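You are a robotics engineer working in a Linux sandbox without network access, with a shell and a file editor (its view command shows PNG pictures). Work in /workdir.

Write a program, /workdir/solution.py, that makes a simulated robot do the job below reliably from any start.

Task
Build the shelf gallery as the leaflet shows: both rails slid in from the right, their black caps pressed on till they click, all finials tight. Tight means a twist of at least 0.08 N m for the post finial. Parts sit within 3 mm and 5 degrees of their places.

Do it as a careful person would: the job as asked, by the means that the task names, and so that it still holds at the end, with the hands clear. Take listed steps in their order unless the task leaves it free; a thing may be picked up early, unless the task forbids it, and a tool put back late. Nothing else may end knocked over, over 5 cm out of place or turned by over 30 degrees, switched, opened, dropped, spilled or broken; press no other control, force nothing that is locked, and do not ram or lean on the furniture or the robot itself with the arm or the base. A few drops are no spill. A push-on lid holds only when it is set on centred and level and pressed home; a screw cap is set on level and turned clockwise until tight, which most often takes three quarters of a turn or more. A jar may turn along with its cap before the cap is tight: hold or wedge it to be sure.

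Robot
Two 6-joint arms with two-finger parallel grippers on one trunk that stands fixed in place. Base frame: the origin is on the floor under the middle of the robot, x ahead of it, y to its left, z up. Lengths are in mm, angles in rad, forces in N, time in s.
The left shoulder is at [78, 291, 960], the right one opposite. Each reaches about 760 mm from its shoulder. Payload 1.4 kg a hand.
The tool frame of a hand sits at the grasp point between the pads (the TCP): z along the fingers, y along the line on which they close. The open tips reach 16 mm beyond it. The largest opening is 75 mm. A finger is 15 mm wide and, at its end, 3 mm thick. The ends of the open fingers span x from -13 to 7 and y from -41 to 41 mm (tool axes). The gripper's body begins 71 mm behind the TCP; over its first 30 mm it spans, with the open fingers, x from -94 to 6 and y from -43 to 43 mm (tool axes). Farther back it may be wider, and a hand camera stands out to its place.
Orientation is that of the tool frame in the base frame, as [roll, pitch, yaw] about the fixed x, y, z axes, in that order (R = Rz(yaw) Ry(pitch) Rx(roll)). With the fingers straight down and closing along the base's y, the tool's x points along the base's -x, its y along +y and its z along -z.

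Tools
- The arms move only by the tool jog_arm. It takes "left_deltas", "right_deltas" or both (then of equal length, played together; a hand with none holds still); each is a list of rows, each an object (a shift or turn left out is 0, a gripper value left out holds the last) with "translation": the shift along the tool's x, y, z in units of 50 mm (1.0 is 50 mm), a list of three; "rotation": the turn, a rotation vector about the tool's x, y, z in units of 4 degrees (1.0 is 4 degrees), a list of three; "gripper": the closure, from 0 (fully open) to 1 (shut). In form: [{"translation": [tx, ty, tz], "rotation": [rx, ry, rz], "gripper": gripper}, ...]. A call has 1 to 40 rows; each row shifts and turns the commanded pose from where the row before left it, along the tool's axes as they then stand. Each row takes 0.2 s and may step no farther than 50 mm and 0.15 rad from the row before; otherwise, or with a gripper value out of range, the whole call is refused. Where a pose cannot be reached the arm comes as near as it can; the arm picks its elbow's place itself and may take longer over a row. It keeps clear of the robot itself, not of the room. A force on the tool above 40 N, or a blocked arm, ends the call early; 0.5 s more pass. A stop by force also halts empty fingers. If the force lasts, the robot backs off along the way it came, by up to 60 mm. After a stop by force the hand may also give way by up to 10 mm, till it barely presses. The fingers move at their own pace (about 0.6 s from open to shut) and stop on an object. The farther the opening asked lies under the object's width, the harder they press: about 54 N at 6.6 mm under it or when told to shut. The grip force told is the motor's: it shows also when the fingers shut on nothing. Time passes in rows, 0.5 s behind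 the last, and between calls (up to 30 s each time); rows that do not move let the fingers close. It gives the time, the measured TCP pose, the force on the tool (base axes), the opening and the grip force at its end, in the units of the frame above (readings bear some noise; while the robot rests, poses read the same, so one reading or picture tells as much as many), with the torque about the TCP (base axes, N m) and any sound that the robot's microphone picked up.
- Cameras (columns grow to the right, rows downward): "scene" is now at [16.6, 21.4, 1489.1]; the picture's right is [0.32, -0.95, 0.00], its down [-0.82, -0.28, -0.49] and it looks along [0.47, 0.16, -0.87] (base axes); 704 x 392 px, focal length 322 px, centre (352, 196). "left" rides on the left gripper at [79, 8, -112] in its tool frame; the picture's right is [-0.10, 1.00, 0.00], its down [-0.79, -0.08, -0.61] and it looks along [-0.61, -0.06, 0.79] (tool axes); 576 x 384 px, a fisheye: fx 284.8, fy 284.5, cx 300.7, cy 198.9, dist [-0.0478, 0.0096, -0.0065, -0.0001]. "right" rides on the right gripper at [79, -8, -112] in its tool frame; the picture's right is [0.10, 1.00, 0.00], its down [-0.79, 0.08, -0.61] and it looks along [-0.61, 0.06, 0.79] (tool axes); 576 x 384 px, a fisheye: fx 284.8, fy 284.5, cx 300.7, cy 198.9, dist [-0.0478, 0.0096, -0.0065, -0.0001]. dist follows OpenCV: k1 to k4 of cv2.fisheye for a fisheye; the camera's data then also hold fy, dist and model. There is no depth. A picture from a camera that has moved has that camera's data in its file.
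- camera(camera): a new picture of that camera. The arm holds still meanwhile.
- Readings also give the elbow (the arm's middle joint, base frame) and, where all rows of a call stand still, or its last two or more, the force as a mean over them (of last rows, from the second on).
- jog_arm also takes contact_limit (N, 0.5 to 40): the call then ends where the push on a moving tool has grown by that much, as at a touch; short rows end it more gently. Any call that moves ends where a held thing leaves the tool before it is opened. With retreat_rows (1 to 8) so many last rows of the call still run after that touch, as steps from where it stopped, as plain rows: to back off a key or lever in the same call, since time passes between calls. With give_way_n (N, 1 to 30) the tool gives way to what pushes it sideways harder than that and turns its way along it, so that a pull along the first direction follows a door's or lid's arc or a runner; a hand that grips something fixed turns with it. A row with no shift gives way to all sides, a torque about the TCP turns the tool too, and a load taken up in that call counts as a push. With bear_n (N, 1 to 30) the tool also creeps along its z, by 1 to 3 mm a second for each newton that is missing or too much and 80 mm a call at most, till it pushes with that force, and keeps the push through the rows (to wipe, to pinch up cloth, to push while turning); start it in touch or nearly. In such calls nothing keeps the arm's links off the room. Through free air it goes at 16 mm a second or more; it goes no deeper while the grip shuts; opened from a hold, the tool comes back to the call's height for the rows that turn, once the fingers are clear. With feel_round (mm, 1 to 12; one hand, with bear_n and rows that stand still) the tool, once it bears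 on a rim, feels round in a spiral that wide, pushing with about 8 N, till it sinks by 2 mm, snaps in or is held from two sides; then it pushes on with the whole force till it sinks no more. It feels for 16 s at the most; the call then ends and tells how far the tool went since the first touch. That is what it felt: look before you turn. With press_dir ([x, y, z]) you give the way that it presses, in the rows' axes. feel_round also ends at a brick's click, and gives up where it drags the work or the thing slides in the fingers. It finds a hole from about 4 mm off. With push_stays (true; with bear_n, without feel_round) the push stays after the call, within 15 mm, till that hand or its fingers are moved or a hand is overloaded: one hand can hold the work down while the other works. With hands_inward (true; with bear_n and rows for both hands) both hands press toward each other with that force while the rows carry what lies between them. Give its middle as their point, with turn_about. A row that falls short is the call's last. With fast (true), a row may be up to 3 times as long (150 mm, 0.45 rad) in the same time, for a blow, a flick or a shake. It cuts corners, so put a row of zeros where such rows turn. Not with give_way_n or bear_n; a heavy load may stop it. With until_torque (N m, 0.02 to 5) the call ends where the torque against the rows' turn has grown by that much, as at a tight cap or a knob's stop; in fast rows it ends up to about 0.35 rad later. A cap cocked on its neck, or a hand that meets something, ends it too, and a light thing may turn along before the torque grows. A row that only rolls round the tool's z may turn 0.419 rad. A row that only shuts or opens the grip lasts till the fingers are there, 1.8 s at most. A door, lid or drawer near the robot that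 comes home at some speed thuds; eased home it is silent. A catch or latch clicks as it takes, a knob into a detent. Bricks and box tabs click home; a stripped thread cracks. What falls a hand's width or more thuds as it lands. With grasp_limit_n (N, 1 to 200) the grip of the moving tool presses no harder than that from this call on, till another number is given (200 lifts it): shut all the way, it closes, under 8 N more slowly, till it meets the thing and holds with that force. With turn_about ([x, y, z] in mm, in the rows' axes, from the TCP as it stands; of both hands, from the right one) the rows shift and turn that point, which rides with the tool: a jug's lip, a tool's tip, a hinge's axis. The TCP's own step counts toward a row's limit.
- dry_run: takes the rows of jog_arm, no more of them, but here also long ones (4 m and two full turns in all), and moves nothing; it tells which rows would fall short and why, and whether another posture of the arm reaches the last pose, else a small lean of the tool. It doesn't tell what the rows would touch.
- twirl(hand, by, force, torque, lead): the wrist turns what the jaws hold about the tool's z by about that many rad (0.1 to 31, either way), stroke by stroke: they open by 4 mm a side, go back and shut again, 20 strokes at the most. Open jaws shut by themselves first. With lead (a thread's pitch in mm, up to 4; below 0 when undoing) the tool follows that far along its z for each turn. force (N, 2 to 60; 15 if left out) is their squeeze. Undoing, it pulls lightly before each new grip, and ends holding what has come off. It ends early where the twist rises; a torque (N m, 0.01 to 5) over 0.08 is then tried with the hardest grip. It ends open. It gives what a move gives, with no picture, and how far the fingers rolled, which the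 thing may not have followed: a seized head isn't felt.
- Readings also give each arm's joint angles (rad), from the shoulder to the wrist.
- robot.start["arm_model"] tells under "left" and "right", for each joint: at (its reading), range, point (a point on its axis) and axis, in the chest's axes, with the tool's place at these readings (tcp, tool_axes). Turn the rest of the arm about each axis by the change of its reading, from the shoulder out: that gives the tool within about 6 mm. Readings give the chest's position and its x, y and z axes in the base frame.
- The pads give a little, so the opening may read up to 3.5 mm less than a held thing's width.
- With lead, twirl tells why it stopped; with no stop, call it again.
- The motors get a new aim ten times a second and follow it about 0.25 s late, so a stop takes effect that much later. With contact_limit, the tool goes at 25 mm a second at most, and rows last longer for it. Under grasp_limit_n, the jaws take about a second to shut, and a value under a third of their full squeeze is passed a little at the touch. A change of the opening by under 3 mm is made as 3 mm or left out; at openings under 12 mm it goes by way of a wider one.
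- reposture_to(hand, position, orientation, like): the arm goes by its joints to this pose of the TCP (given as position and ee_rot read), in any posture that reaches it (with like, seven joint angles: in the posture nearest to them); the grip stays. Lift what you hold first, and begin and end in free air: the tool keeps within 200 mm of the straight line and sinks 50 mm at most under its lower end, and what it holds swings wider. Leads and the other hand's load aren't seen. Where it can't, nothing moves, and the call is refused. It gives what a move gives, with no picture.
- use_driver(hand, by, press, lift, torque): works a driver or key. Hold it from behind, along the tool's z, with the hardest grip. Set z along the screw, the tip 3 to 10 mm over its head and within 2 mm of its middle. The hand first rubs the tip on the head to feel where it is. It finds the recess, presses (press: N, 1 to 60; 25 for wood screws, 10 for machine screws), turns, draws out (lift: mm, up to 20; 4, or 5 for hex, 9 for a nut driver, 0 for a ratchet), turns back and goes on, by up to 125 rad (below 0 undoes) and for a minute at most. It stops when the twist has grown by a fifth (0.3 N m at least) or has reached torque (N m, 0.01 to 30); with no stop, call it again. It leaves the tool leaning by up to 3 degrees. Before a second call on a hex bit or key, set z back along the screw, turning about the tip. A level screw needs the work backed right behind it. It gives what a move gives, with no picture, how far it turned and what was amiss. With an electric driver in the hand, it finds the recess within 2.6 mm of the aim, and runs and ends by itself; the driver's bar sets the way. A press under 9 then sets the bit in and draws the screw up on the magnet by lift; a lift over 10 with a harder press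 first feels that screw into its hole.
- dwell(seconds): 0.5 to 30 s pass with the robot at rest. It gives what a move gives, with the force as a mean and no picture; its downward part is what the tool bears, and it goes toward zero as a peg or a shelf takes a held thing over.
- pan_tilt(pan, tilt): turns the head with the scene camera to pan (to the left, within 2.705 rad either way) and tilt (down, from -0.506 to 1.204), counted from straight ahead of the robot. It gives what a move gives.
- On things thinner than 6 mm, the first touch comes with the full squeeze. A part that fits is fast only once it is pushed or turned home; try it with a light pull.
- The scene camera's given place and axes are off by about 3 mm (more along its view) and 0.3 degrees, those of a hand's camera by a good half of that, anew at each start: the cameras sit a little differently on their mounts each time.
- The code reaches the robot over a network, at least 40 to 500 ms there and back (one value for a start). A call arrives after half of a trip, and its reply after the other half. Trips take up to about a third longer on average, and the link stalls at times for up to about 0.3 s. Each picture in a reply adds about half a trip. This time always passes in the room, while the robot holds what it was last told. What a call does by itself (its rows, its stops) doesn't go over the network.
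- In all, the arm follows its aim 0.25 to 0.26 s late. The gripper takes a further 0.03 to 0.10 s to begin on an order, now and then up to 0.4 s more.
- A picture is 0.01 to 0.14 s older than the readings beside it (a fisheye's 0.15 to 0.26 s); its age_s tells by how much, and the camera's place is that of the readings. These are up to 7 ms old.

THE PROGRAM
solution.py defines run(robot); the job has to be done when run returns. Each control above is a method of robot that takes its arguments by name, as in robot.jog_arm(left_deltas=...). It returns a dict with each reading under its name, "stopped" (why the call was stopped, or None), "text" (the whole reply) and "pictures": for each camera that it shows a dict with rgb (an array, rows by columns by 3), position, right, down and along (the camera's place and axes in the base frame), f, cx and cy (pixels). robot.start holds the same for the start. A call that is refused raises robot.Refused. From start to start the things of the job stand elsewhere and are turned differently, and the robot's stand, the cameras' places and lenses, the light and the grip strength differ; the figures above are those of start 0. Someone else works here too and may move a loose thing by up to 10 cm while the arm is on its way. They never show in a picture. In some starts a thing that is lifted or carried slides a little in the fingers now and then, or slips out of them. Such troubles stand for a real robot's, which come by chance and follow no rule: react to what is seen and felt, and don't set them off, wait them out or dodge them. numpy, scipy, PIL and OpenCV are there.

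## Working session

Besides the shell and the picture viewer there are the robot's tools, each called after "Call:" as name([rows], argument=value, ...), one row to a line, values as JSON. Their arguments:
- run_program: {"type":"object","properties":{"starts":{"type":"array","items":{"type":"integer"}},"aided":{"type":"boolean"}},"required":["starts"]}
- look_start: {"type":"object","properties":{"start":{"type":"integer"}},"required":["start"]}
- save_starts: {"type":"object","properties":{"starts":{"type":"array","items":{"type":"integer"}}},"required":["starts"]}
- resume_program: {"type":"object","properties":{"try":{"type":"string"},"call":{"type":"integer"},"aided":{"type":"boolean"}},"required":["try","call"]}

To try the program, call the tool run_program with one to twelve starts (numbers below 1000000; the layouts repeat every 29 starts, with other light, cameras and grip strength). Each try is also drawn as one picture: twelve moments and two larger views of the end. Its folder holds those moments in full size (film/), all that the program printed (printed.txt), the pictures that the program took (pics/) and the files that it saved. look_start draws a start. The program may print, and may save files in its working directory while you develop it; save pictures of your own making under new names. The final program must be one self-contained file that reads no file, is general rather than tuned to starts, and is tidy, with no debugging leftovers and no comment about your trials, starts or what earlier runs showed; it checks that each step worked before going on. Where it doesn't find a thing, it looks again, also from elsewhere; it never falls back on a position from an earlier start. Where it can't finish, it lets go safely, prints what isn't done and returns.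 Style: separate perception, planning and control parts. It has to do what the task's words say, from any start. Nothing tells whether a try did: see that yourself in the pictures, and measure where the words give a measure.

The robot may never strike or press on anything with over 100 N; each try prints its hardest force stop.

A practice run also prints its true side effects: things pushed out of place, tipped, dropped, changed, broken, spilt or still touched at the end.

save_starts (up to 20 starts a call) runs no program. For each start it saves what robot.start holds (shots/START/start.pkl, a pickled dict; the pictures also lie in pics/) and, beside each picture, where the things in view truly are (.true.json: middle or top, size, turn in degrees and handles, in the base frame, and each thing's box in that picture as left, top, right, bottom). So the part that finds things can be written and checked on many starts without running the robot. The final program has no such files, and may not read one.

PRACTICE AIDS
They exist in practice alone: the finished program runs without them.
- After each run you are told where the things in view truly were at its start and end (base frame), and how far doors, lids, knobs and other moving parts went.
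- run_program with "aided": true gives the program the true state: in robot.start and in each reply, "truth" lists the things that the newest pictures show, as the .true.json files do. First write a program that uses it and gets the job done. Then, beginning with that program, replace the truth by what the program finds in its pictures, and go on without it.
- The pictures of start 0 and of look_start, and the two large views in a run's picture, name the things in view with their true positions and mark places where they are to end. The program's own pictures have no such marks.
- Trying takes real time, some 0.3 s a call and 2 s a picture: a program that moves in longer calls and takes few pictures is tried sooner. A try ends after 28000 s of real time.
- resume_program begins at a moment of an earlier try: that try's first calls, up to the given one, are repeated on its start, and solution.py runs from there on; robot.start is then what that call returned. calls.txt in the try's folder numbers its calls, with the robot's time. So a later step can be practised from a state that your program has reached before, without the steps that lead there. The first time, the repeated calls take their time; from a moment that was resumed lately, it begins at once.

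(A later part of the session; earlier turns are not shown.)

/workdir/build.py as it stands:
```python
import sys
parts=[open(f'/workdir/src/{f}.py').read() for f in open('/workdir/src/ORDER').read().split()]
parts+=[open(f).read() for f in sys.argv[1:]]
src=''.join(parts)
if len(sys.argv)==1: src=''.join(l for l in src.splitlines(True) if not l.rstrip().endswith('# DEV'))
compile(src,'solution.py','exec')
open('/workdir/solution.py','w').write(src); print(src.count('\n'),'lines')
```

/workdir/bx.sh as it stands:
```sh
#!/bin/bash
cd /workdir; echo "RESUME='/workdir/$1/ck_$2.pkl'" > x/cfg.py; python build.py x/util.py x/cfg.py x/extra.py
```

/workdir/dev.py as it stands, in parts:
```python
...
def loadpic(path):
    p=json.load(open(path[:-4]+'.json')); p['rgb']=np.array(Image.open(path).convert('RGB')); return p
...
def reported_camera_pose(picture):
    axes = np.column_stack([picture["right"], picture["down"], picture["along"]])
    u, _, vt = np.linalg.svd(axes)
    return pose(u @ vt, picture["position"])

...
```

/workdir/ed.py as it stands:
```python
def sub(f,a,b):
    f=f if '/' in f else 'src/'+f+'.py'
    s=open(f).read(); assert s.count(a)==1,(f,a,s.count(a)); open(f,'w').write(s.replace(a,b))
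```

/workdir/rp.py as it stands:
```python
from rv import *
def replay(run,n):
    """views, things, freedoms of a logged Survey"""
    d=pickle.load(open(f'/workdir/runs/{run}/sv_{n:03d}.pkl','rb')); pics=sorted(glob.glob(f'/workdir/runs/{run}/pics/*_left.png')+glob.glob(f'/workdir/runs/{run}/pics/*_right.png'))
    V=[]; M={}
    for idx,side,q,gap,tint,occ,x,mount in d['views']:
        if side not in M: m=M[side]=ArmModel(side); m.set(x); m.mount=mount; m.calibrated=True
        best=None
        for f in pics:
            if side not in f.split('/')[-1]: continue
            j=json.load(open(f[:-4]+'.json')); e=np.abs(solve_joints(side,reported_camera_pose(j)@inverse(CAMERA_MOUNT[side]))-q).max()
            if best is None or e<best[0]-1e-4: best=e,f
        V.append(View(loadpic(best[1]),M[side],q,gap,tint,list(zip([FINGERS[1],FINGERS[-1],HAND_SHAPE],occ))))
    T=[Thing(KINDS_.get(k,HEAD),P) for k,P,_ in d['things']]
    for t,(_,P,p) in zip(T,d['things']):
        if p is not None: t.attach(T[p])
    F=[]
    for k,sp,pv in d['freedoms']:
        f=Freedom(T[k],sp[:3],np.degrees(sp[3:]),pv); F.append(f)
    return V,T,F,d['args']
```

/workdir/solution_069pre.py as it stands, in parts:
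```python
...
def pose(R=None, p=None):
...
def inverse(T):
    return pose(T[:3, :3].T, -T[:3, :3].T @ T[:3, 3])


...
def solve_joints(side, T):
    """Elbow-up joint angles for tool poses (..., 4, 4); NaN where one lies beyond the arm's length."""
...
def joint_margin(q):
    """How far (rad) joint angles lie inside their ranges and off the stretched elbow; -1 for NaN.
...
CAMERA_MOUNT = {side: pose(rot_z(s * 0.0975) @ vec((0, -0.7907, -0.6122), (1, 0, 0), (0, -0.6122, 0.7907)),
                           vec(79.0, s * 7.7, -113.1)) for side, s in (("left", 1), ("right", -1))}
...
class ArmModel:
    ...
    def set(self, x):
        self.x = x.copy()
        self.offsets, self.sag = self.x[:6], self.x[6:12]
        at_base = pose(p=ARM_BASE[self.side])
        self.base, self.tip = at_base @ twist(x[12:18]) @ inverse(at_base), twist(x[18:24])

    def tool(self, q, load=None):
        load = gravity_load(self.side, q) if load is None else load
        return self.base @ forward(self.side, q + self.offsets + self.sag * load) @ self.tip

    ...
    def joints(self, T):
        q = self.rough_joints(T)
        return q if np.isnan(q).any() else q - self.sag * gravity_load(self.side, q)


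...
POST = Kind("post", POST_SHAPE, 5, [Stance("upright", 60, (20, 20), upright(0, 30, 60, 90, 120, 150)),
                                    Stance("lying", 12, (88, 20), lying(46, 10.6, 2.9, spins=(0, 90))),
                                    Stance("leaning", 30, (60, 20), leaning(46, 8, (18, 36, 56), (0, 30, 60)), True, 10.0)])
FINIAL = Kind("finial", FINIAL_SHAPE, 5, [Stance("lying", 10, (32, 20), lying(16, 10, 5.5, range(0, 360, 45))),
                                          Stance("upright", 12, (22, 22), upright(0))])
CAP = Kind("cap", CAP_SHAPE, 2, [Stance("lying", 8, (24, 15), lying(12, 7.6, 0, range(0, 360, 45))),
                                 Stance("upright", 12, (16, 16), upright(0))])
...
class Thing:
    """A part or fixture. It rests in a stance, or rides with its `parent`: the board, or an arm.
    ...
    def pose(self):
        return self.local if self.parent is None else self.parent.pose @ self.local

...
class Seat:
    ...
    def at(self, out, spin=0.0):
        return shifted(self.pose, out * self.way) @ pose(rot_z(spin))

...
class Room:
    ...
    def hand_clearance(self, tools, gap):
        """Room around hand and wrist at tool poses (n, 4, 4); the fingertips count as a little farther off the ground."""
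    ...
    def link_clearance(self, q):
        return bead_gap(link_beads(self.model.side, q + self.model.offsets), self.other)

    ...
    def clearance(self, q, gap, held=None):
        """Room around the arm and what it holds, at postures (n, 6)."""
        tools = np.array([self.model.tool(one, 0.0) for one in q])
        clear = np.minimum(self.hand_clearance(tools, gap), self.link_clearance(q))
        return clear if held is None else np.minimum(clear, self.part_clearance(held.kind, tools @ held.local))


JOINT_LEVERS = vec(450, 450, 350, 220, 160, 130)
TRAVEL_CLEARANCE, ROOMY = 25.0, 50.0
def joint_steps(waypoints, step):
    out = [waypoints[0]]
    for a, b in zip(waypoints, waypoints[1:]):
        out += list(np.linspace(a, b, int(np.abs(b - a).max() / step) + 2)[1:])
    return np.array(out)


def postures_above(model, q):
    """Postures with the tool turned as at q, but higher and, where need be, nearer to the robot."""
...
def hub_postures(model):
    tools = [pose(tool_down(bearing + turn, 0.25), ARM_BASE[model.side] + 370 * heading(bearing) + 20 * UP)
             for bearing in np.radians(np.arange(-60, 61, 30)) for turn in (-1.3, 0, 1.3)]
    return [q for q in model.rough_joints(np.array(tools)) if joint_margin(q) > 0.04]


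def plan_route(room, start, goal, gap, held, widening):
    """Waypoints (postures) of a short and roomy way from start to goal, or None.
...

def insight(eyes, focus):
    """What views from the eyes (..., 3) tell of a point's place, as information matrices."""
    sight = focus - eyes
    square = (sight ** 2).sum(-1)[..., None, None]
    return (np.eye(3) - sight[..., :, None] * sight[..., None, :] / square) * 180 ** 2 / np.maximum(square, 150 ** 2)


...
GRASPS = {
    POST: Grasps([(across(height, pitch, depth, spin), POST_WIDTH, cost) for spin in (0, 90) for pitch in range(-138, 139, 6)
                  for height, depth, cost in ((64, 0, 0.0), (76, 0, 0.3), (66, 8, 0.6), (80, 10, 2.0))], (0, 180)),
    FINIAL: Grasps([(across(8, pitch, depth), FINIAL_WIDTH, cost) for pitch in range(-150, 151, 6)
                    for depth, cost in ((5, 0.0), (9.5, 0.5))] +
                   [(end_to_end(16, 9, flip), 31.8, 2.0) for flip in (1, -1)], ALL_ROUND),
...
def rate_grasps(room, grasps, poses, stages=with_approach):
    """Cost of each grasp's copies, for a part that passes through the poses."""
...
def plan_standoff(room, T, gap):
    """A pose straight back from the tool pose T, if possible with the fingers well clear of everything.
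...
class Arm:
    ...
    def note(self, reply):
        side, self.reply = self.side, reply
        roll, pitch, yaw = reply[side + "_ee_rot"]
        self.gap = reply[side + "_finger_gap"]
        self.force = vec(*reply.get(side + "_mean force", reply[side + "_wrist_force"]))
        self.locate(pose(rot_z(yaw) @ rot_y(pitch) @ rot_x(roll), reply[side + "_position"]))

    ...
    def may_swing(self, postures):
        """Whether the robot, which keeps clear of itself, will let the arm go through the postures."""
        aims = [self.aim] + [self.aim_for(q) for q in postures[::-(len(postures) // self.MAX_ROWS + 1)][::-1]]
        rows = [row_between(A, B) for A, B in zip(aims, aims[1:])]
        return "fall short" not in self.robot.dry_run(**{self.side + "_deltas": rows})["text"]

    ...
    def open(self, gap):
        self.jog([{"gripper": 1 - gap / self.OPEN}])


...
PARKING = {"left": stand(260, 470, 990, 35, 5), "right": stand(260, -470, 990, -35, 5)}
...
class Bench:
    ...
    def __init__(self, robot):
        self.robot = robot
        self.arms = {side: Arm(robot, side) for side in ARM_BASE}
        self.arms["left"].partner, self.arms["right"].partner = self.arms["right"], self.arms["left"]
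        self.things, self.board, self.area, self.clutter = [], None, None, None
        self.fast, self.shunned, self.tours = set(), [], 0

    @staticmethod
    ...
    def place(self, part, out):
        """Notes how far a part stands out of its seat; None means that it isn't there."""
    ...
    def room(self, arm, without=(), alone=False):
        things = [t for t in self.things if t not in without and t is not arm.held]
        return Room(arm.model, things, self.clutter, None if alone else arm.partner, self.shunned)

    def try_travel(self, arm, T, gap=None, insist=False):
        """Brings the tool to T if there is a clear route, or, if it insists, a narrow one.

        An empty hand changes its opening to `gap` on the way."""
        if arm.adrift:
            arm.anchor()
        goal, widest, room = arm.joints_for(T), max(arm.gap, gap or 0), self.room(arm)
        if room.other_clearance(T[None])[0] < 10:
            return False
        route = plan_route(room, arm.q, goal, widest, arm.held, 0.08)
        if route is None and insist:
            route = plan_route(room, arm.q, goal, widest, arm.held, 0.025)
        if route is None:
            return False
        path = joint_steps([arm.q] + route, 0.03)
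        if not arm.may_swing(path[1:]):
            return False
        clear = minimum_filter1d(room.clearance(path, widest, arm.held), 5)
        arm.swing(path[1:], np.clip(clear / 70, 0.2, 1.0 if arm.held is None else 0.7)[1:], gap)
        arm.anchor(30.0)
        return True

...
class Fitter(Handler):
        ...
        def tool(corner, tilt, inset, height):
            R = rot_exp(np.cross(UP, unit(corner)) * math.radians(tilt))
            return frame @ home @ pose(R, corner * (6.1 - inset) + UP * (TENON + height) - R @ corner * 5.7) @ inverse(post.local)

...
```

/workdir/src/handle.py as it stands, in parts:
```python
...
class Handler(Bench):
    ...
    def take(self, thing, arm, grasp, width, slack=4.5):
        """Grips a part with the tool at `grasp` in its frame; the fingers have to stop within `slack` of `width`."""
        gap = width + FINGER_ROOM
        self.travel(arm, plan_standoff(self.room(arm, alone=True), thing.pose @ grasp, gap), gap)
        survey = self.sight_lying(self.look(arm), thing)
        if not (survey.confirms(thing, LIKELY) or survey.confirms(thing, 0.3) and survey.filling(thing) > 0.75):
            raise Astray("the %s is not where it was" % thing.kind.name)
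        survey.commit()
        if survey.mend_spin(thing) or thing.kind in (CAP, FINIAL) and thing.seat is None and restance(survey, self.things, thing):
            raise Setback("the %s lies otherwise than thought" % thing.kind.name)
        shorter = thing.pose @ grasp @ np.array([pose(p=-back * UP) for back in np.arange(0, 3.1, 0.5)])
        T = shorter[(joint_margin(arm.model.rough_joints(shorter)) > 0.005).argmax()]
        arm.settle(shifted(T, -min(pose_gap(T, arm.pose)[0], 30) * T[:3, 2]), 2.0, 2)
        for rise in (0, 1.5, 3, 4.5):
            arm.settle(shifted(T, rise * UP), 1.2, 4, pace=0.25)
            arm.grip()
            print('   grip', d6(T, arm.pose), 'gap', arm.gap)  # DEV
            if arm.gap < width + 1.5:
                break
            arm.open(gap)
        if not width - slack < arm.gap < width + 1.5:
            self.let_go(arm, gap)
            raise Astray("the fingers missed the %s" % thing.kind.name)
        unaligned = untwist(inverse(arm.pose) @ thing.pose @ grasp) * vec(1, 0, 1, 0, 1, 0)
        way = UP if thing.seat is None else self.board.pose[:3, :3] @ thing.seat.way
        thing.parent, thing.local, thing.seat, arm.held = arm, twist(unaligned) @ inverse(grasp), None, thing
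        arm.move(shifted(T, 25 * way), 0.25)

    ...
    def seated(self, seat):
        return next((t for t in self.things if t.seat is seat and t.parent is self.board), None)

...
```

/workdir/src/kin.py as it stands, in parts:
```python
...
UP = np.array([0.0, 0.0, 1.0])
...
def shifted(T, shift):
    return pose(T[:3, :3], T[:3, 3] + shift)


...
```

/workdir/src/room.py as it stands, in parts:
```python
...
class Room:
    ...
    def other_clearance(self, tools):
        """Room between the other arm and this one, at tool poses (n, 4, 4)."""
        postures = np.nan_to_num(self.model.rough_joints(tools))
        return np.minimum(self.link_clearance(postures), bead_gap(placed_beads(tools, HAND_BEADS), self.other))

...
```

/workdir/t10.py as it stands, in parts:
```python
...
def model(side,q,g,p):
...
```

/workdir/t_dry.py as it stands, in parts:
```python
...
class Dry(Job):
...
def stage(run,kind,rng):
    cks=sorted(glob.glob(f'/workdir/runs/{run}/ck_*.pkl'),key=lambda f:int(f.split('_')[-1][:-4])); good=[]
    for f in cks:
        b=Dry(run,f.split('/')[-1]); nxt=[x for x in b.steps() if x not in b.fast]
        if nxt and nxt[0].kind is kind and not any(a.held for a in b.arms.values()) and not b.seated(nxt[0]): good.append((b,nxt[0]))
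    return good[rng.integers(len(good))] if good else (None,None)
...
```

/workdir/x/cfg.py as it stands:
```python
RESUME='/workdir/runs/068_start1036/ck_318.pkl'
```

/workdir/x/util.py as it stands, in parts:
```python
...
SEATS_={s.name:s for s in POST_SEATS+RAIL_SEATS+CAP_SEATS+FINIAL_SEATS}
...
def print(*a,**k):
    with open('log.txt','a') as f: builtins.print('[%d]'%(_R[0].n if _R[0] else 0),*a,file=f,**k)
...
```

View /workdir/runs/072_start215/film.png

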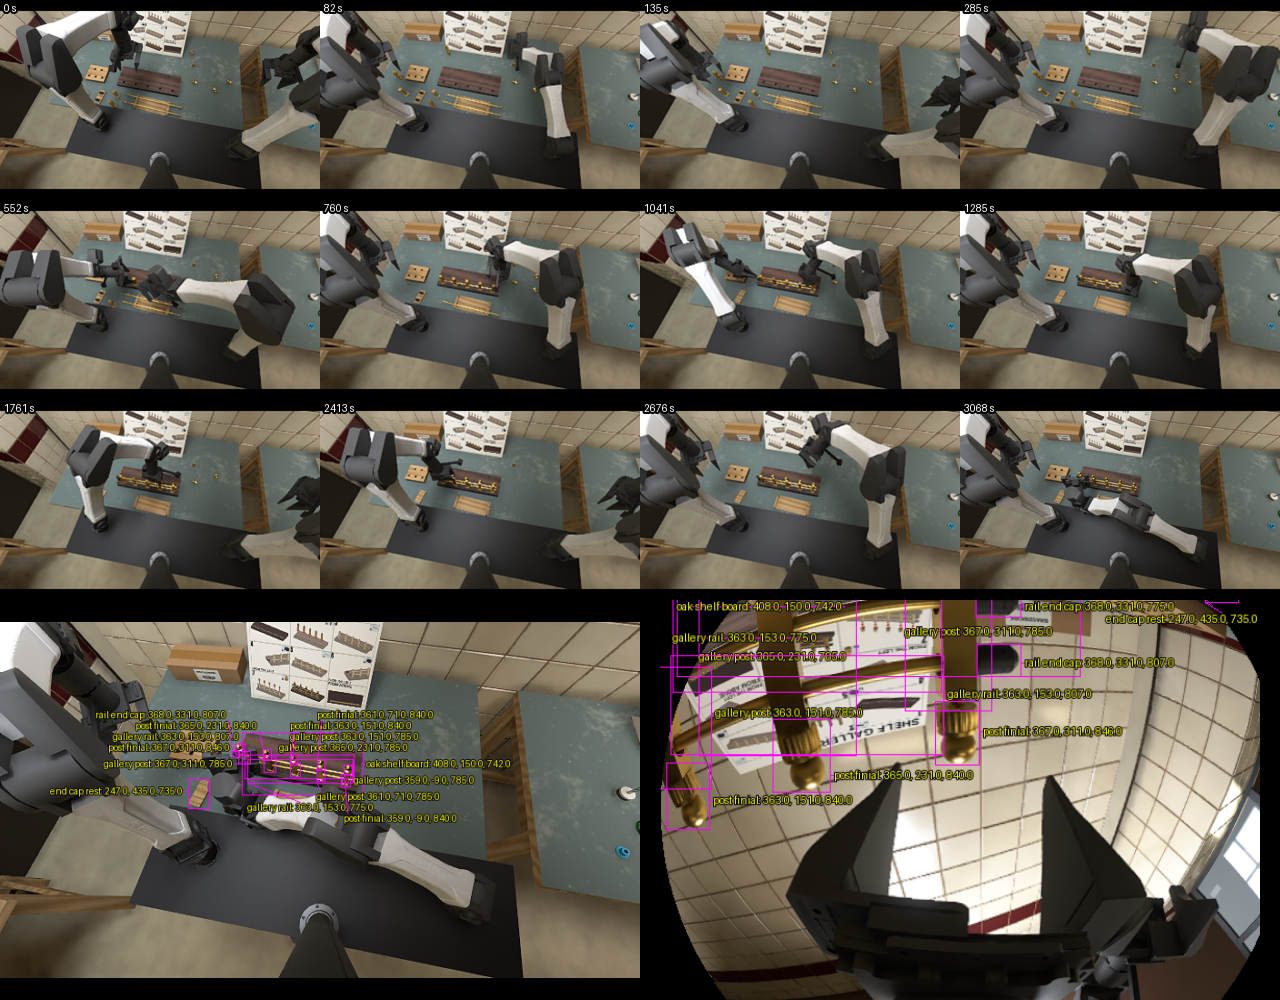

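```bash
cd /workdir; cat t_dry.py | head -70; cat rs.py; ls runs/063_start157/ck_* ; ls runs/072_start215/pics | tail -12; cat runs/072_start215/pics/1683*.json
```

```text
"""offline: can a part dropped anywhere be brought to its seat?  python t_dry.py KIND N SEED"""
from rs import *
import sys,time
np.set_printoptions(precision=1,suppress=True,linewidth=200)
class Reached(Exception): pass
class DryArm(FakeArm):
    held=None; gap=75.; OPEN=75.
class Dry(Job):
    def __init__(s,run,ck):
        s.arms={k:DryArm(k) for k in ('left','right')}; s.shunned=[]; load_state(s,f'/workdir/runs/{run}/{ck}'); s.trace=[]
        for k,a in s.arms.items(): a.pose=PARKING[k]; a.q=a.model.joints(a.pose)
        s.arms['left'].partner,s.arms['right'].partner=s.arms['right'],s.arms['left']
    def take(s,thing,arm,grasp,width,slack=4.5):
        s.trace.append(('haul ' if slack>5 else 'take ')+arm.side[0]); arm.gap=min(width,20)
        thing.parent,thing.local,thing.seat,arm.held=arm,inverse(grasp),None,thing
    def set_down(s,arm,targets,stance,costs=0.0):
        thing,gap=arm.held,arm.gap+FINGER_ROOM; tools=targets@inverse(thing.local)
        costs=costs+rate_tools(s.room(arm,alone=True),with_approach(tools),gap,0.0)
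        if not np.isfinite(costs.min()): raise Setback('no way to set down')
        thing.parent=None; arm.held=None; thing.local=targets[costs.argmin()]; thing.stance=stance; s.trace.append('%s@%s'%(stance.name,thing.middle[:2].round()))
    def travel(s,*a,**k): raise Reached
def stage(run,kind,rng):
    cks=sorted(glob.glob(f'/workdir/runs/{run}/ck_*.pkl'),key=lambda f:int(f.split('_')[-1][:-4])); good=[]
    for f in cks:
        b=Dry(run,f.split('/')[-1]); nxt=[x for x in b.steps() if x not in b.fast]
        if nxt and nxt[0].kind is kind and not any(a.held for a in b.arms.values()) and not b.seated(nxt[0]): good.append((b,nxt[0]))
    return good[rng.integers(len(good))] if good else (None,None)
if __name__=='__main__':
    kind=KINDS_[sys.argv[1]]; rng=np.random.default_rng(int(sys.argv[3])); runs=sorted(d.split('/')[-1] for d in glob.glob('/workdir/runs/04[147]_start*')); n=0; bad=0
    while n<int(sys.argv[2]):
        run=runs[rng.integers(len(runs))]; b,seat=stage(run,kind,rng)
        if b is None: continue
        loose=[t for t in b.things if t.kind is kind and t.parent is None]
        if not loose: continue
        part=loose[0]; b.things=[t for t in b.things if t not in loose[1:]]; others=[t for t in b.things if t is not part]
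        stance=[x for x in kind.stances if x.name=='lying'][0]; room=Room(None,others,b.clutter)
        for _ in range(200):
            xy=vec(rng.uniform(b.area[0][0]+30,680),rng.uniform(-400,600)); g=float(ground_height(others,xy))
            T=pose(rot_z(rng.uniform(0,6.28)),vec(*xy,g))@stance.poses[rng.integers(len(stance.poses))]
            if room.part_clearance(kind,shifted(T,6*UP)[None])[0]>0: break
        else: continue
        part.local,part.stance=T,stance; n+=1; t0=time.time(); at=part.middle; res='FAIL'
        near=bead_gap(placed_beads(T[None],BEADS[kind]),room.beads)[0]; wall=room.part_clearance(kind,shifted(T,20*UP)[None])[0]
        for tried in range(4):
            try: {POST:b.fit_post,RAIL:b.fit_rail,CAP:b.fit_cap,FINIAL:b.fit_finial}[kind](seat)
            except Reached: res='ok'; break
            except Setback as e:
                b.trace.append('<%s>'%str(e)[:18])
                if str(e).startswith('no way'): break
        bad+=res!='ok'
        if res!='ok' or len(b.trace)>4 or len(sys.argv)>4: P(n,res,run,seat.name,at,'axis %.0f'%math.degrees(math.atan2(T[1,2],T[0,2])),'onboard',apply(inverse(b.board.pose),at)[:2].round(),'near %.0f'%near,'%.0fs'%(time.time()-t0),' '.join(b.trace),flush=True)
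    P('failed',bad,'of',n)
from rp import *
import builtins,re; P=builtins.print
def tour_views(run,b,last,count=17):
    """views of the tour that ended at call `last`"""
    pics=sorted((int(f.split('/')[-1].split('_')[0]),f) for f in glob.glob(f'/workdir/runs/{run}/pics/*.png'))
    first=[int(l.split()[0]) for l in open(f'/workdir/runs/{run}/calls.txt') if l.strip().endswith('camera') and int(l.split()[0])<=last][-count:]
    V=[]; off=pics[3][0]-3 if pics[3][0]<10 else 0
    cams=[int(l.split()[0]) for l in open(f'/workdir/runs/{run}/calls.txt') if l.strip().endswith('camera')]
    for c,(n,f) in zip(cams,pics[3:]):
        if c in first:
            sd='left' if 'left' in f.split('/')[-1] else 'right'; raw=loadpic(f)
            V.append(View(raw,b.arms[sd].model,solve_joints(sd,reported_camera_pose(raw)@inverse(CAMERA_MOUNT[sd])),75,b.arms[sd].table_tint))
    return V
runs/063_start157/ck_1118.pkl
runs/063_start157/ck_118.pkl
runs/063_start157/ck_1325.pkl
runs/063_start157/ck_1522.pkl
runs/063_start157/ck_153.pkl
runs/063_start157/ck_188.pkl
runs/063_start157/ck_220.pkl
runs/063_start157/ck_255.pkl
runs/063_start157/ck_293.pkl
runs/063_start157/ck_36.pkl
runs/063_start157/ck_380.pkl
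runs/063_start157/ck_440.pkl
runs/063_start157/ck_530.pkl
runs/063_start157/ck_582.pkl
runs/063_start157/ck_764.pkl
runs/063_start157/ck_943.pkl
958_left.json
958_left.png
959_right.json
959_right.png
973_right.json
973_right.png
978_left.json
978_left.png
979_right.json
979_right.png
993_left.json
993_left.pngcat: 'runs/072_start215/pics/1683*.json': No such file or directory
```

```bash
cd /workdir; cat rp.py | head -40; ls runs/072_start215/pics | sort -n | tail -10; cat > t_stuck.py <<'E'
from t_dry import *
b=Dry('063_start157','ck_1522.pkl')
fs=sorted(glob.glob('/workdir/runs/072_start215/pics/*_right.png'),key=lambda f:int(f.split('/')[-1].split('_')[0]))
arm=b.arms['right']
for f in fs[-4:]:
    q=solve_joints('right',reported_camera_pose(loadpic(f))@inverse(CAMERA_MOUNT['right']))
    P(f.split('/')[-1],np.degrees(q),arm.model.tool(q)[:3,3],arm.model.tool(q)[:3,2],joint_margin(q))
T=arm.model.tool(q); room=b.room(arm); gap=36.4
P('clear',room.hand_clearance(T[None],gap))
S=plan_standoff(room,T,gap); qs=arm.model.joints(S)
P('standoff',S[:3,3],room.hand_clearance(S[None],gap),np.degrees(qs),joint_margin(qs))
goal=arm.model.joints(PARKING['right'])
for w in (0.08,0.025,0):
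    r=plan_route(room,qs,goal,gap,None,w); P(w,None if r is None else np.degrees(r))
ab=postures_above(arm.model,qs)
for p in ab:
    P(np.degrees(p),arm.model.tool(p)[:3,3],room.clearance(joint_steps([qs,p],0.025),gap))
E
python build.py >/dev/null; python t_stuck.py
```

```text
from rv import *
def replay(run,n):
    """views, things, freedoms of a logged Survey"""
    d=pickle.load(open(f'/workdir/runs/{run}/sv_{n:03d}.pkl','rb')); pics=sorted(glob.glob(f'/workdir/runs/{run}/pics/*_left.png')+glob.glob(f'/workdir/runs/{run}/pics/*_right.png'))
    V=[]; M={}
    for idx,side,q,gap,tint,occ,x,mount in d['views']:
        if side not in M: m=M[side]=ArmModel(side); m.set(x); m.mount=mount; m.calibrated=True
        best=None
        for f in pics:
            if side not in f.split('/')[-1]: continue
            j=json.load(open(f[:-4]+'.json')); e=np.abs(solve_joints(side,reported_camera_pose(j)@inverse(CAMERA_MOUNT[side]))-q).max()
            if best is None or e<best[0]-1e-4: best=e,f
        V.append(View(loadpic(best[1]),M[side],q,gap,tint,list(zip([FINGERS[1],FINGERS[-1],HAND_SHAPE],occ))))
    T=[Thing(KINDS_.get(k,HEAD),P) for k,P,_ in d['things']]
    for t,(_,P,p) in zip(T,d['things']):
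        if p is not None: t.attach(T[p])
    F=[]
    for k,sp,pv in d['freedoms']:
        f=Freedom(T[k],sp[:3],np.degrees(sp[3:]),pv); F.append(f)
    return V,T,F,d['args']
1738_left.json
1738_left.png
1739_right.json
1739_right.png
1754_right.json
1754_right.png
1758_left.json
1758_left.png
1759_right.json
1759_right.png
1734_right.png [ 74.2  71.5  59.1 -32.5  51.6   8.3] [361.  305.1 852.2] [ 0.9  0.3 -0.1] 0.3403644322030878
1739_right.png [ 74.3  71.6  59.1 -32.6  51.6   8.2] [360.7 305.1 851.5] [ 0.9  0.3 -0.1] 0.34085899611246445
1754_right.png [ 74.3  72.8  58.1 -30.6  51.6   9.5] [359.4 304.6 838.8] [ 0.9  0.3 -0.1] 0.33222152325982207
1759_right.png [ 74.3  72.8  58.1 -30.6  51.6   9.5] [359.4 304.6 838.8] [ 0.9  0.3 -0.1] 0.33228817934426874
clear [5.2]
standoff [336.1 296.  841.9] [12.9] [ 76.4  68.7  65.8 -33.6  53.6  10.3] 0.3994032621890716
0.08 None
0.025 None
0 None
[ 76.4  66.1  65.7 -30.1  53.6  10.3] [336.2 296.4 861.7] [13.4 14.  14.7 15.6]
[ 76.4  60.7  65.2 -24.3  53.6  10.3] [336.3 296.8 907.1] [13.4 14.3 15.6 16.5 19.3 19.3 19.2 19.6]
[ 76.4  55.5  61.  -14.8  53.6  10.3] [336.3 297.1 967.6] [13.4 14.4 15.8 12.2  3.3 -0.2 -0.6 -0.8 -0.9 -0.9 -0.6 -0.2  0.3  1.1  2. ]
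[76.4 53.1 49.5 -0.9 53.6 10.3] [ 336.4  297.1 1037.8] [13.4 14.5 14.5 13.6  5.7 -2.6 -4.  -4.9 -5.6 -6.2 -6.6 -6.9 -7.  -6.9 -6.7 -6.4 -5.9 -5.2 -4.4 -3.4 -2.3 -1.   0.4  0.2]
[ 80.   64.1  74.8 -35.9  57.   11.8] [298.9 282.6 841.8] [13.4 13.7  8.3  2.9 -2.4 -5.6 -5.6 -5.7]
[ 85.8  57.6  85.6 -37.3  62.7  15.2] [243.  262.2 849.8] [ 13.4  12.1   5.   -2.   -7.6  -8.2  -8.7  -9.3 -13.2 -19.  -23.3 -24.2 -21.8 -20.4 -21. ]
```

```bash
cd /workdir; cat >> t_stuck.py <<'E'
P('---')
path=joint_steps([qs,ab[3]],0.05); tools=np.array([arm.model.tool(x,0.0) for x in path])
P('hand',room.hand_clearance(tools,gap)); P('links',room.link_clearance(path)); P('alone',b.room(arm,alone=True).hand_clearance(tools,gap))
fin=[t for t in b.things if t.kind is FINIAL][0]
E=shifted(T,29*UP); qe=arm.model.joints(E)
b2=Dry('063_start157','ck_1325.pkl'); room2=b2.room(b2.arms['right'])
for w in (0.08,0.025):
    r=plan_route(room2,goal,qe,20.4,None,w); P('in',w,None if r is None else np.degrees(r))
    if r is not None: P(room2.clearance(joint_steps([goal]+r,0.05),20.4))
E
python t_stuck.py | sed -n '/---/,$p'; grep -n "def joint_margin" -A14 src/kin.py; grep -n "ARM_BASE =" src/kin.py
```

```text
---
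hand [13.4 14.6  7.1 -3.7 -5.4 -6.4 -6.9 -6.9 -6.2 -5.  -3.3 -0.9  2. ]
links [71.6 59.1 47.2 36.  25.7 16.6  9.   3.1 -0.7 -2.4 -1.7  1.4  0.2]
alone [13.4 14.6 16.8 21.1 21.6 27.  27.1 27.1 26.9 30.8 41.5 55.  69.8]
in 0.08 [[ 29.5  18.4  82.   64.4  -2.3  -0.5]
 [ 74.3  62.2  56.3 -17.4  51.5   9.5]
 [ 74.3  68.9  59.1 -27.6  51.6   9.5]]
[120.7 124.  127.7 130.8 133.1 135.7 138.6 141.9 145.5 149.4 153.6 158.  162.7 167.1 170.2 172.2 173.8 174.9 175.5 174.  174.5 170.  151.9 136.  117.1 112.2 101.   90.   84.4  77.8  70.4  84.9  96.9
  87.2  77.7  80.7  81.8  82.3  75.7  79.7  69.4  61.6  61.3  60.6  59.6  55.7  51.   48.6  46.7  46.   48.3  36.3  26.8  17.2   6.5   8.7  10.6  12.   12.9]
in 0.025 [[ 29.5  18.4  82.   64.4  -2.3  -0.5]
 [ 74.3  62.2  56.3 -17.4  51.5   9.5]
 [ 74.3  68.9  59.1 -27.6  51.6   9.5]]
[120.7 124.  127.7 130.8 133.1 135.7 138.6 141.9 145.5 149.4 153.6 158.  162.7 167.1 170.2 172.2 173.8 174.9 175.5 174.  174.5 170.  151.9 136.  117.1 112.2 101.   90.   84.4  77.8  70.4  84.9  96.9
  87.2  77.7  80.7  81.8  82.3  75.7  79.7  69.4  61.6  61.3  60.6  59.6  55.7  51.   48.6  46.7  46.   48.3  36.3  26.8  17.2   6.5   8.7  10.6  12.   12.9]
177:def joint_margin(q):
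178-    """How far (rad) joint angles lie inside their ranges and off the stretched elbow; -1 for NaN.
179-
180-    The straighter the elbow, the farther the wrist may truly be bent beyond its reading."""
181-    wrist = JOINT_HIGH[3] - q[..., 3] - 0.06 / np.maximum(q[..., 2] - ELBOW_CRANK, 0.1)
182-    margin = np.min([np.minimum(q - JOINT_LOW, JOINT_HIGH - q).min(-1), (q[..., 2] - STRETCHED_ELBOW) / 2, wrist], axis=0)
183-    return np.nan_to_num(margin, nan=-1.0)
184-
185-
186-def gravity_load(side, q):
187-    """Torque (N m) that the arm's own weight puts on each joint."""
188-    T, points, axes = arm_chain(side, q)
189-    centres = np.array([(points[1] + points[2]) / 2, (points[2] + points[3]) / 2, 0.3 * points[3] + 0.7 * points[4],
190-                        apply(T, vec(-44, 0, -150)), apply(T, vec(-30, 0, -80))])
191-    weights = vec(1.3, 0.9, 0.4, 0.4, 0.7) * 9.81e-3
119:ARM_BASE = {"left": vec(60, 300, 960), "right": vec(60, -300, 960)}
```

```bash
cd /workdir; cp -r src src_bak10; cat > /tmp/e.py <<'E'
import sys; sys.path.insert(0,'/workdir')
from ed import sub
sub('room','''def insight(eyes, focus):''','''def plan_escape(room, start, goal, gap, held, random):
    """Like `plan_route`, for an arm that is hemmed in: a tree of random moves is grown till one ends in the open."""
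    hubs, least, branches = hub_postures(room.model), room.clearance(start[None], gap, held)[0] - 2.5, [[start]]
    for _ in range(600):
        aim = hubs[random.integers(len(hubs))] if random.random() < 0.4 else start + random.normal(0, 80 / JOINT_LEVERS)
        branch = min(branches, key=lambda branch: np.linalg.norm((branch[-1] - aim) * JOINT_LEVERS))
        path = joint_steps([branch[-1], aim], 0.025)[1:]
        clear = room.clearance(path, gap, held)
        needed = np.minimum(least + 0.025 * np.linalg.norm((path - start) * JOINT_LEVERS, axis=1), TRAVEL_CLEARANCE)
        free = np.cumprod((clear >= needed) & (joint_margin(path) > min(joint_margin(start), 0.04))).sum()
        if free and clear[free - 1] > 1.5 * ROOMY:
            onward = plan_route(room, path[free - 1], goal, gap, held, 0.025)
            return onward and branch[1:] + [path[free - 1]] + onward
        branches += [branch + [q] for q in path[:free][::-4]]
    return None


def insight(eyes, focus):''')
sub('bench','''        self.fast, self.shunned, self.tours = set(), [], 0
''','''        self.fast, self.shunned, self.tours, self.random = set(), [], 0, np.random.default_rng(0)
''')
sub('bench','''        route = plan_route(room, arm.q, goal, widest, arm.held, 0.08)
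        if route is None and insist:
            route = plan_route(room, arm.q, goal, widest, arm.held, 0.025)
        if route is None:
            return False
        path = joint_steps([arm.q] + route, 0.03)
        if not arm.may_swing(path[1:]):
            return False
        clear''','''
        def routes():
            yield plan_route(room, arm.q, goal, widest, arm.held, 0.08)
            if insist:
                yield plan_route(room, arm.q, goal, widest, arm.held, 0.025)
                yield plan_escape(room, arm.q, goal, widest, arm.held, self.random)

        paths = (joint_steps([arm.q] + route, 0.03) for route in routes() if route is not None)
        path = next((path for path in paths if arm.may_swing(path[1:])), None)
        if path is None:
            return False
        clear''')
E
python /tmp/e.py; python build.py; cat >> t_stuck.py <<'E'
P('===')
rng=np.random.default_rng(0)
for k in range(8):
    t0=time.time(); r=plan_escape(room,qs,goal,gap,None,rng)
    P('%.1fs'%(time.time()-t0),None if r is None else (len(r),[arm.model.tool(x)[:3,3].round().tolist() for x in r],room.clearance(joint_steps([qs]+r,0.05),gap)[:24].round()))
E
python t_stuck.py | sed -n '/===/,$p'
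```

```text
2889 lines
===
0.5s (8, [[330.0, 291.0, 827.0], [327.0, 286.0, 839.0], [333.0, 280.0, 843.0], [334.0, 269.0, 863.0], [374.0, 173.0, 970.0], [388.0, 228.0, 1045.0], [382.0, -486.0, 980.0], [260.0, -470.0, 990.0]], array([13., 12., 13., 12., 14., 15., 15., 13., 19., 24., 18., 13., 20., 26., 33., 38., 39., 40., 39., 38., 38., 38., 30., 23.]))
1.9s (6, [[339.0, 297.0, 849.0], [327.0, 301.0, 844.0], [323.0, 304.0, 854.0], [377.0, 281.0, 1086.0], [426.0, 261.0, 1097.0], [260.0, -470.0, 990.0]], array([13., 11., 14., 13., 12., 12., 21., 17., 24., 31., 34., 34., 39., 43., 45., 47., 48., 51., 53., 57., 59., 66., 77., 79.]))
1.0s (8, [[337.0, 295.0, 843.0], [332.0, 296.0, 844.0], [337.0, 290.0, 851.0], [323.0, 299.0, 835.0], [335.0, 257.0, 861.0], [338.0, 279.0, 907.0], [432.0, -300.0, 980.0], [260.0, -470.0, 990.0]], array([13., 12., 15., 16., 14., 13., 17., 14., 16., 18., 21., 21., 16., 17., 17., 17., 27., 29., 28., 28., 28., 30., 36., 39.]))
0.7s (8, [[337.0, 295.0, 844.0], [337.0, 299.0, 864.0], [336.0, 300.0, 870.0], [333.0, 295.0, 873.0], [362.0, 270.0, 872.0], [329.0, 376.0, 932.0], [433.0, -300.0, 980.0], [260.0, -470.0, 990.0]], array([13., 12., 15., 14., 10.,  7.,  8., 10., 16., 13., 18., 22., 22., 22., 22., 21., 20., 19., 18., 17., 19., 24., 29., 28.]))
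0.7s (6, [[333.0, 302.0, 843.0], [334.0, 281.0, 853.0], [323.0, 305.0, 857.0], [336.0, 285.0, 878.0], [246.0, 23.0, 980.0], [260.0, -470.0, 990.0]], array([13., 12., 16., 13., 13., 14., 16., 16., 15., 13., 17., 21., 21., 20., 20., 15., 16., 17., 19., 21., 25., 29., 27., 21.]))
0.7s (9, [[339.0, 299.0, 848.0], [330.0, 306.0, 855.0], [339.0, 294.0, 868.0], [330.0, 325.0, 926.0], [310.0, 360.0, 948.0], [367.0, 337.0, 1002.0], [407.0, 253.0, 1092.0], [382.0, -114.0, 980.0], [260.0, -470.0, 990.0]], array([13., 12., 12., 15., 13., 19., 17., 18., 18., 16., 14., 13., 19., 22., 22., 14.,  8., 13., 18., 23., 22., 27., 26., 30.]))
0.4s (5, [[337.0, 295.0, 844.0], [335.0, 287.0, 829.0], [317.0, 296.0, 840.0], [246.0, 23.0, 980.0], [260.0, -470.0, 990.0]], array([13., 12., 12., 12., 13., 17., 16., 13., 18., 23., 25., 23., 25., 26., 25., 24., 22., 20., 18., 18., 23., 28., 34., 40.]))
0.2s (3, [[335.0, 299.0, 861.0], [509.0, 177.0, 1068.0], [260.0, -470.0, 990.0]], array([ 13.,  15.,  15.,  17.,  24.,  33.,  34.,  35.,  39.,  44.,  52.,  64.,  76.,  85.,  94.,  87.,  90., 103., 104., 114., 124., 119., 125., 130.]))
```

```bash
cd /workdir; sed -i 's/path = joint_steps(\[branch\[-1\], aim\], 0.025)\[1:\]/path = joint_steps([branch[-1], aim], 0.015)[1:]/; s/path\[:free\]\[::-4\]/path[:free][::-6]/' src/room.py; python build.py; cat > t_esc.py <<'E'
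from t_dry import *
rng=np.random.default_rng(int(sys.argv[1])); runs=sorted(d.split('/')[-1] for d in glob.glob('/workdir/runs/06[034]_start*')); n=f0=f1=0; t00=time.time()
while time.time()-t00<float(sys.argv[2]):
    run=runs[rng.integers(len(runs))]; kind=[FINIAL,FINIAL,CAP,POST][rng.integers(4)]
    b,seat=stage(run,kind,rng)
    if b is None: continue
    for side,arm in b.arms.items():
        cost=rate_grasps(b.room(arm,alone=True),GRASPS[kind],[b.board.pose@seat.at(5)])
        idx=np.argwhere(cost<9)
        for g,s in idx[rng.permutation(len(idx))[:3]]:
            T=b.board.pose@seat.at(5)@GRASPS[kind].tools[g,s]; gap=GRASPS[kind].widths[g]+16
            th=Thing(kind,b.board.pose@seat.at(5)); b.things.append(th); room=b.room(arm)
            if room.other_clearance(T[None])[0]>=10:
                q=arm.model.joints(plan_standoff(room,T,gap)); goal=arm.model.joints(PARKING[side]); n+=1
                if plan_route(room,q,goal,gap,None,0.08) is None and plan_route(room,q,goal,gap,None,0.025) is None:
                    f0+=1; t0=time.time(); r=plan_escape(room,q,goal,gap,None,rng); f1+=r is None
                    P(run,seat.name,side,'cost %.1f'%cost[g,s],T[:3,3],'lean %.0f'%math.degrees(math.acos(-T[2,2])),'clear',room.clearance(q[None],gap),'%.1fs'%(time.time()-t0),None if r is None else (len(r),room.clearance(joint_steps([q]+r,0.02),gap).min().round()),flush=True)
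            b.things.remove(th)
P(n,f0,f1)
E
nproc; for s in 1 2 3; do OMP_NUM_THREADS=1 OPENBLAS_NUM_THREADS=1 python t_esc.py $s 150 > /tmp/esc$s.txt 2>&1 & done; wait; cat /tmp/esc?.txt
```

```text
2889 lines
2
063_start151 cap of the lower rail right cost 8.3 [318.8 262.6 784.3] lean 45 clear [9.8] 0.3s (5, np.float64(9.0))
063_start151 cap of the lower rail right cost 8.3 [318.8 262.6 784.3] lean 45 clear [9.8] 0.9s (6, np.float64(8.0))
426 2 0
459 0 0
459 0 0
```

```bash
cd /workdir; cat > x/extra.py <<'E'
def EXTRA(robot):
    global load_state
    ls=load_state
    def load_state(b,name):
        ls(b,name); seat=SEATS_['finial 1']; b.fast.discard(seat); b.place(b.seated(seat),6.0); b.robot.n=1689
        for a in b.arms.values():
            a.aim=None; a.bias=np.zeros(6); a.note(a.reply); a.adrift=True
    pe=plan_escape
    def pe2(*a):
        r=pe(*a); print('ESCAPE',None if r is None else [a[0].model.tool(x)[:3,3].round().tolist() for x in r]); return r
    globals()['plan_escape']=pe2
E
./bx.sh runs/063_start157 1522
```

```text
3058 lines
```

Call:
resume_program(try="072_start215", call=1689, aided=true)

```text
start 215: the program ran to its end; ended at 3403 s after 165 calls; force stops 0; side effects: none; picture: runs/073_start215/film.png
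truly, at the start (base frame, mm): oak shelf board middle [408.0, 150.0, 742.0], turned -91.0 degrees; gallery post middle [243.0, 520.0, 778.0], turned -19.0 degrees; gallery post middle [603.0, 344.0, 778.0], turned 178.0 degrees; gallery post middle [348.0, 604.0, 778.0], turned -75.0 degrees; gallery post middle [266.0, 326.0, 778.0], turned 161.0 degrees; gallery post middle [203.0, 328.0, 778.0], turned 117.0 degrees; gallery rail middle [224.0, 106.0, 750.0], turned 176.0 degrees; gallery rail middle [274.0, 103.0, 750.0], turned 176.0 degrees; post finial middle [456.0, -142.0, 740.0], turned 72.0 degrees; post finial middle [418.0, -278.0, 740.0], turned -149.0 degrees; post finial middle [500.0, -365.0, 740.0], turned 64.0 degrees; post finial middle [693.0, -103.0, 740.0], turned -155.0 degrees; post finial middle [595.0, -129.0, 740.0], turned -18.0 degrees; rail end cap middle [219.0, 440.0, 746.0], turned 171.0 degrees; rail end cap middle [269.0, 433.0, 746.0], turned 171.0 degrees; rail rest middle [249.0, 101.0, 740.0], turned -94.0 degrees
truly, at the end (base frame, mm): oak shelf board middle [408.0, 150.0, 742.0], turned -91.0 degrees; gallery post middle [360.0, -9.0, 785.0], turned -91.0 degrees; gallery post middle [365.0, 231.0, 785.0], turned 86.0 degrees; gallery post middle [361.0, 71.0, 785.0], turned 87.0 degrees; gallery post middle [363.0, 151.0, 785.0], turned 86.0 degrees; gallery post middle [367.0, 311.0, 785.0], turned 86.0 degrees; gallery rail middle [364.0, 157.0, 807.0], turned 179.0 degrees; gallery rail middle [364.0, 157.0, 775.0], turned 179.0 degrees; post finial middle [363.0, 151.0, 840.0], turned -163.0 degrees; post finial middle [361.0, 71.0, 840.0], turned 169.0 degrees; post finial middle [360.0, -9.0, 840.0], turned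 -95.0 degrees; post finial middle [365.0, 231.0, 840.0], turned 166.0 degrees; post finial middle [367.0, 311.0, 840.0], turned -128.0 degrees; rail end cap middle [368.0, 335.0, 807.0], turned -1.0 degrees; rail end cap middle [368.0, 335.0, 775.0], turned 179.0 degrees; end cap rest middle [247.0, 435.0, 735.0], turned -99.0 degrees
[1854] The shelf gallery is built.
```

```bash
cd /workdir; grep -v "#" runs/073_start215/log.txt | cut -c1-260 | head -20; python build.py; cp solution.py solution_074.py; md5sum solution.py; diff solution_071.py solution.py
```

```text
[1689]    stroke left 256 lean 12
[1690] ESCAPE [[333.0, 293.0, 832.0], [326.0, 282.0, 854.0], [337.0, 271.0, 860.0], [333.0, 253.0, 885.0], [374.0, 173.0, 965.0], [388.0, 228.0, 1042.0], [382.0, -486.0, 980.0], [260.0, -470.0, 990.0]]
[1775]    turned 6.11 False [-0.4  0.3 -0.1] [ 0.5 -1.3 -0.4] [2.1 4.  0.1] 20.0 [0.01, 0.03, 0.15]
[1786]    turned 6.13 True [ 0.4  0.  -0. ] [ 1.6 -1.8 -0.7] [ 0.1 -2.4 -1. ] 20.0 [0.03, 0.01, -0.03]
[1797]    turned 6.16 True [-0.1  1.2 -0.1] [ 0.9 -0.8 -1.5] [-0.4 -2.9 -1.7] 20.0 [0.02, 0.03, -0.02]
[1804]   inspect finial 1 0.0 TRUE [-0.3  1.2 -0. ] yaw -37 tilt 0 board [408.0, 150.0]
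[1804] DONE finial 1 t=3317 TRUE [-0.3  1.2 -0. ] yaw -37 tilt 0 board [408.0, 150.0]
[1808]   inspect lower rail 3.0 TRUE [ 3.8 -0.  -0.2] yaw -90 tilt 90 board [408.0, 150.0]
[1825]   inspect upper rail 2.6 TRUE [ 2.8 -0.1 -0.5] yaw -90 tilt 90 board [408.0, 150.0]
[1840]   inspect lower rail -0.7 TRUE [-0.2  0.9 -0.2] yaw -90 tilt 90 board [408.0, 150.0]
[1844]   inspect upper rail -0.3 TRUE [-0.2  0.9 -0.5] yaw -90 tilt 90 board [408.0, 150.0]
[1854] The shelf gallery is built.
2889 lines
e4b87446ed5e6f47e620ffea6823d74f  solution.py
1483a1484,1500
> def plan_escape(room, start, goal, gap, held, random):
>     """Like `plan_route`, for an arm that is hemmed in: a tree of random moves is grown till one ends in the open."""
>     hubs, least, branches = hub_postures(room.model), room.clearance(start[None], gap, held)[0] - 2.5, [[start]]
>     for _ in range(600):
>         aim = hubs[random.integers(len(hubs))] if random.random() < 0.4 else start + random.normal(0, 80 / JOINT_LEVERS)
>         branch = min(branches, key=lambda branch: np.linalg.norm((branch[-1] - aim) * JOINT_LEVERS))
>         path = joint_steps([branch[-1], aim], 0.015)[1:]
>         clear = room.clearance(path, gap, held)
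>         needed = np.minimum(least + 0.025 * np.linalg.norm((path - start) * JOINT_LEVERS, axis=1), TRAVEL_CLEARANCE)
>         free = np.cumprod((clear >= needed) & (joint_margin(path) > min(joint_margin(start), 0.04))).sum()
>         if free and clear[free - 1] > 1.5 * ROOMY:
>             onward = plan_route(room, path[free - 1], goal, gap, held, 0.025)
>             return onward and branch[1:] + [path[free - 1]] + onward
>         branches += [branch + [q] for q in path[:free][::-6]]
>     return None
> 
> 
2085c2102
<         self.fast, self.shunned, self.tours = set(), [], 0
---
>         self.fast, self.shunned, self.tours, self.random = set(), [], 0, np.random.default_rng(0)
2180,2186c2197,2206
<         route = plan_route(room, arm.q, goal, widest, arm.held, 0.08)
<         if route is None and insist:
<             route = plan_route(room, arm.q, goal, widest, arm.held, 0.025)
<         if route is None:
<             return False
<         path = joint_steps([arm.q] + route, 0.03)
<         if not arm.may_swing(path[1:]):
---
> 
>         def routes():
>             yield plan_route(room, arm.q, goal, widest, arm.held, 0.08)
>             if insist:
>                 yield plan_route(room, arm.q, goal, widest, arm.held, 0.025)
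>                 yield plan_escape(room, arm.q, goal, widest, arm.held, self.random)
> 
>         paths = (joint_steps([arm.q] + route, 0.03) for route in routes() if route is not None)
>         path = next((path for path in paths if arm.may_swing(path[1:])), None)
>         if path is None:
```

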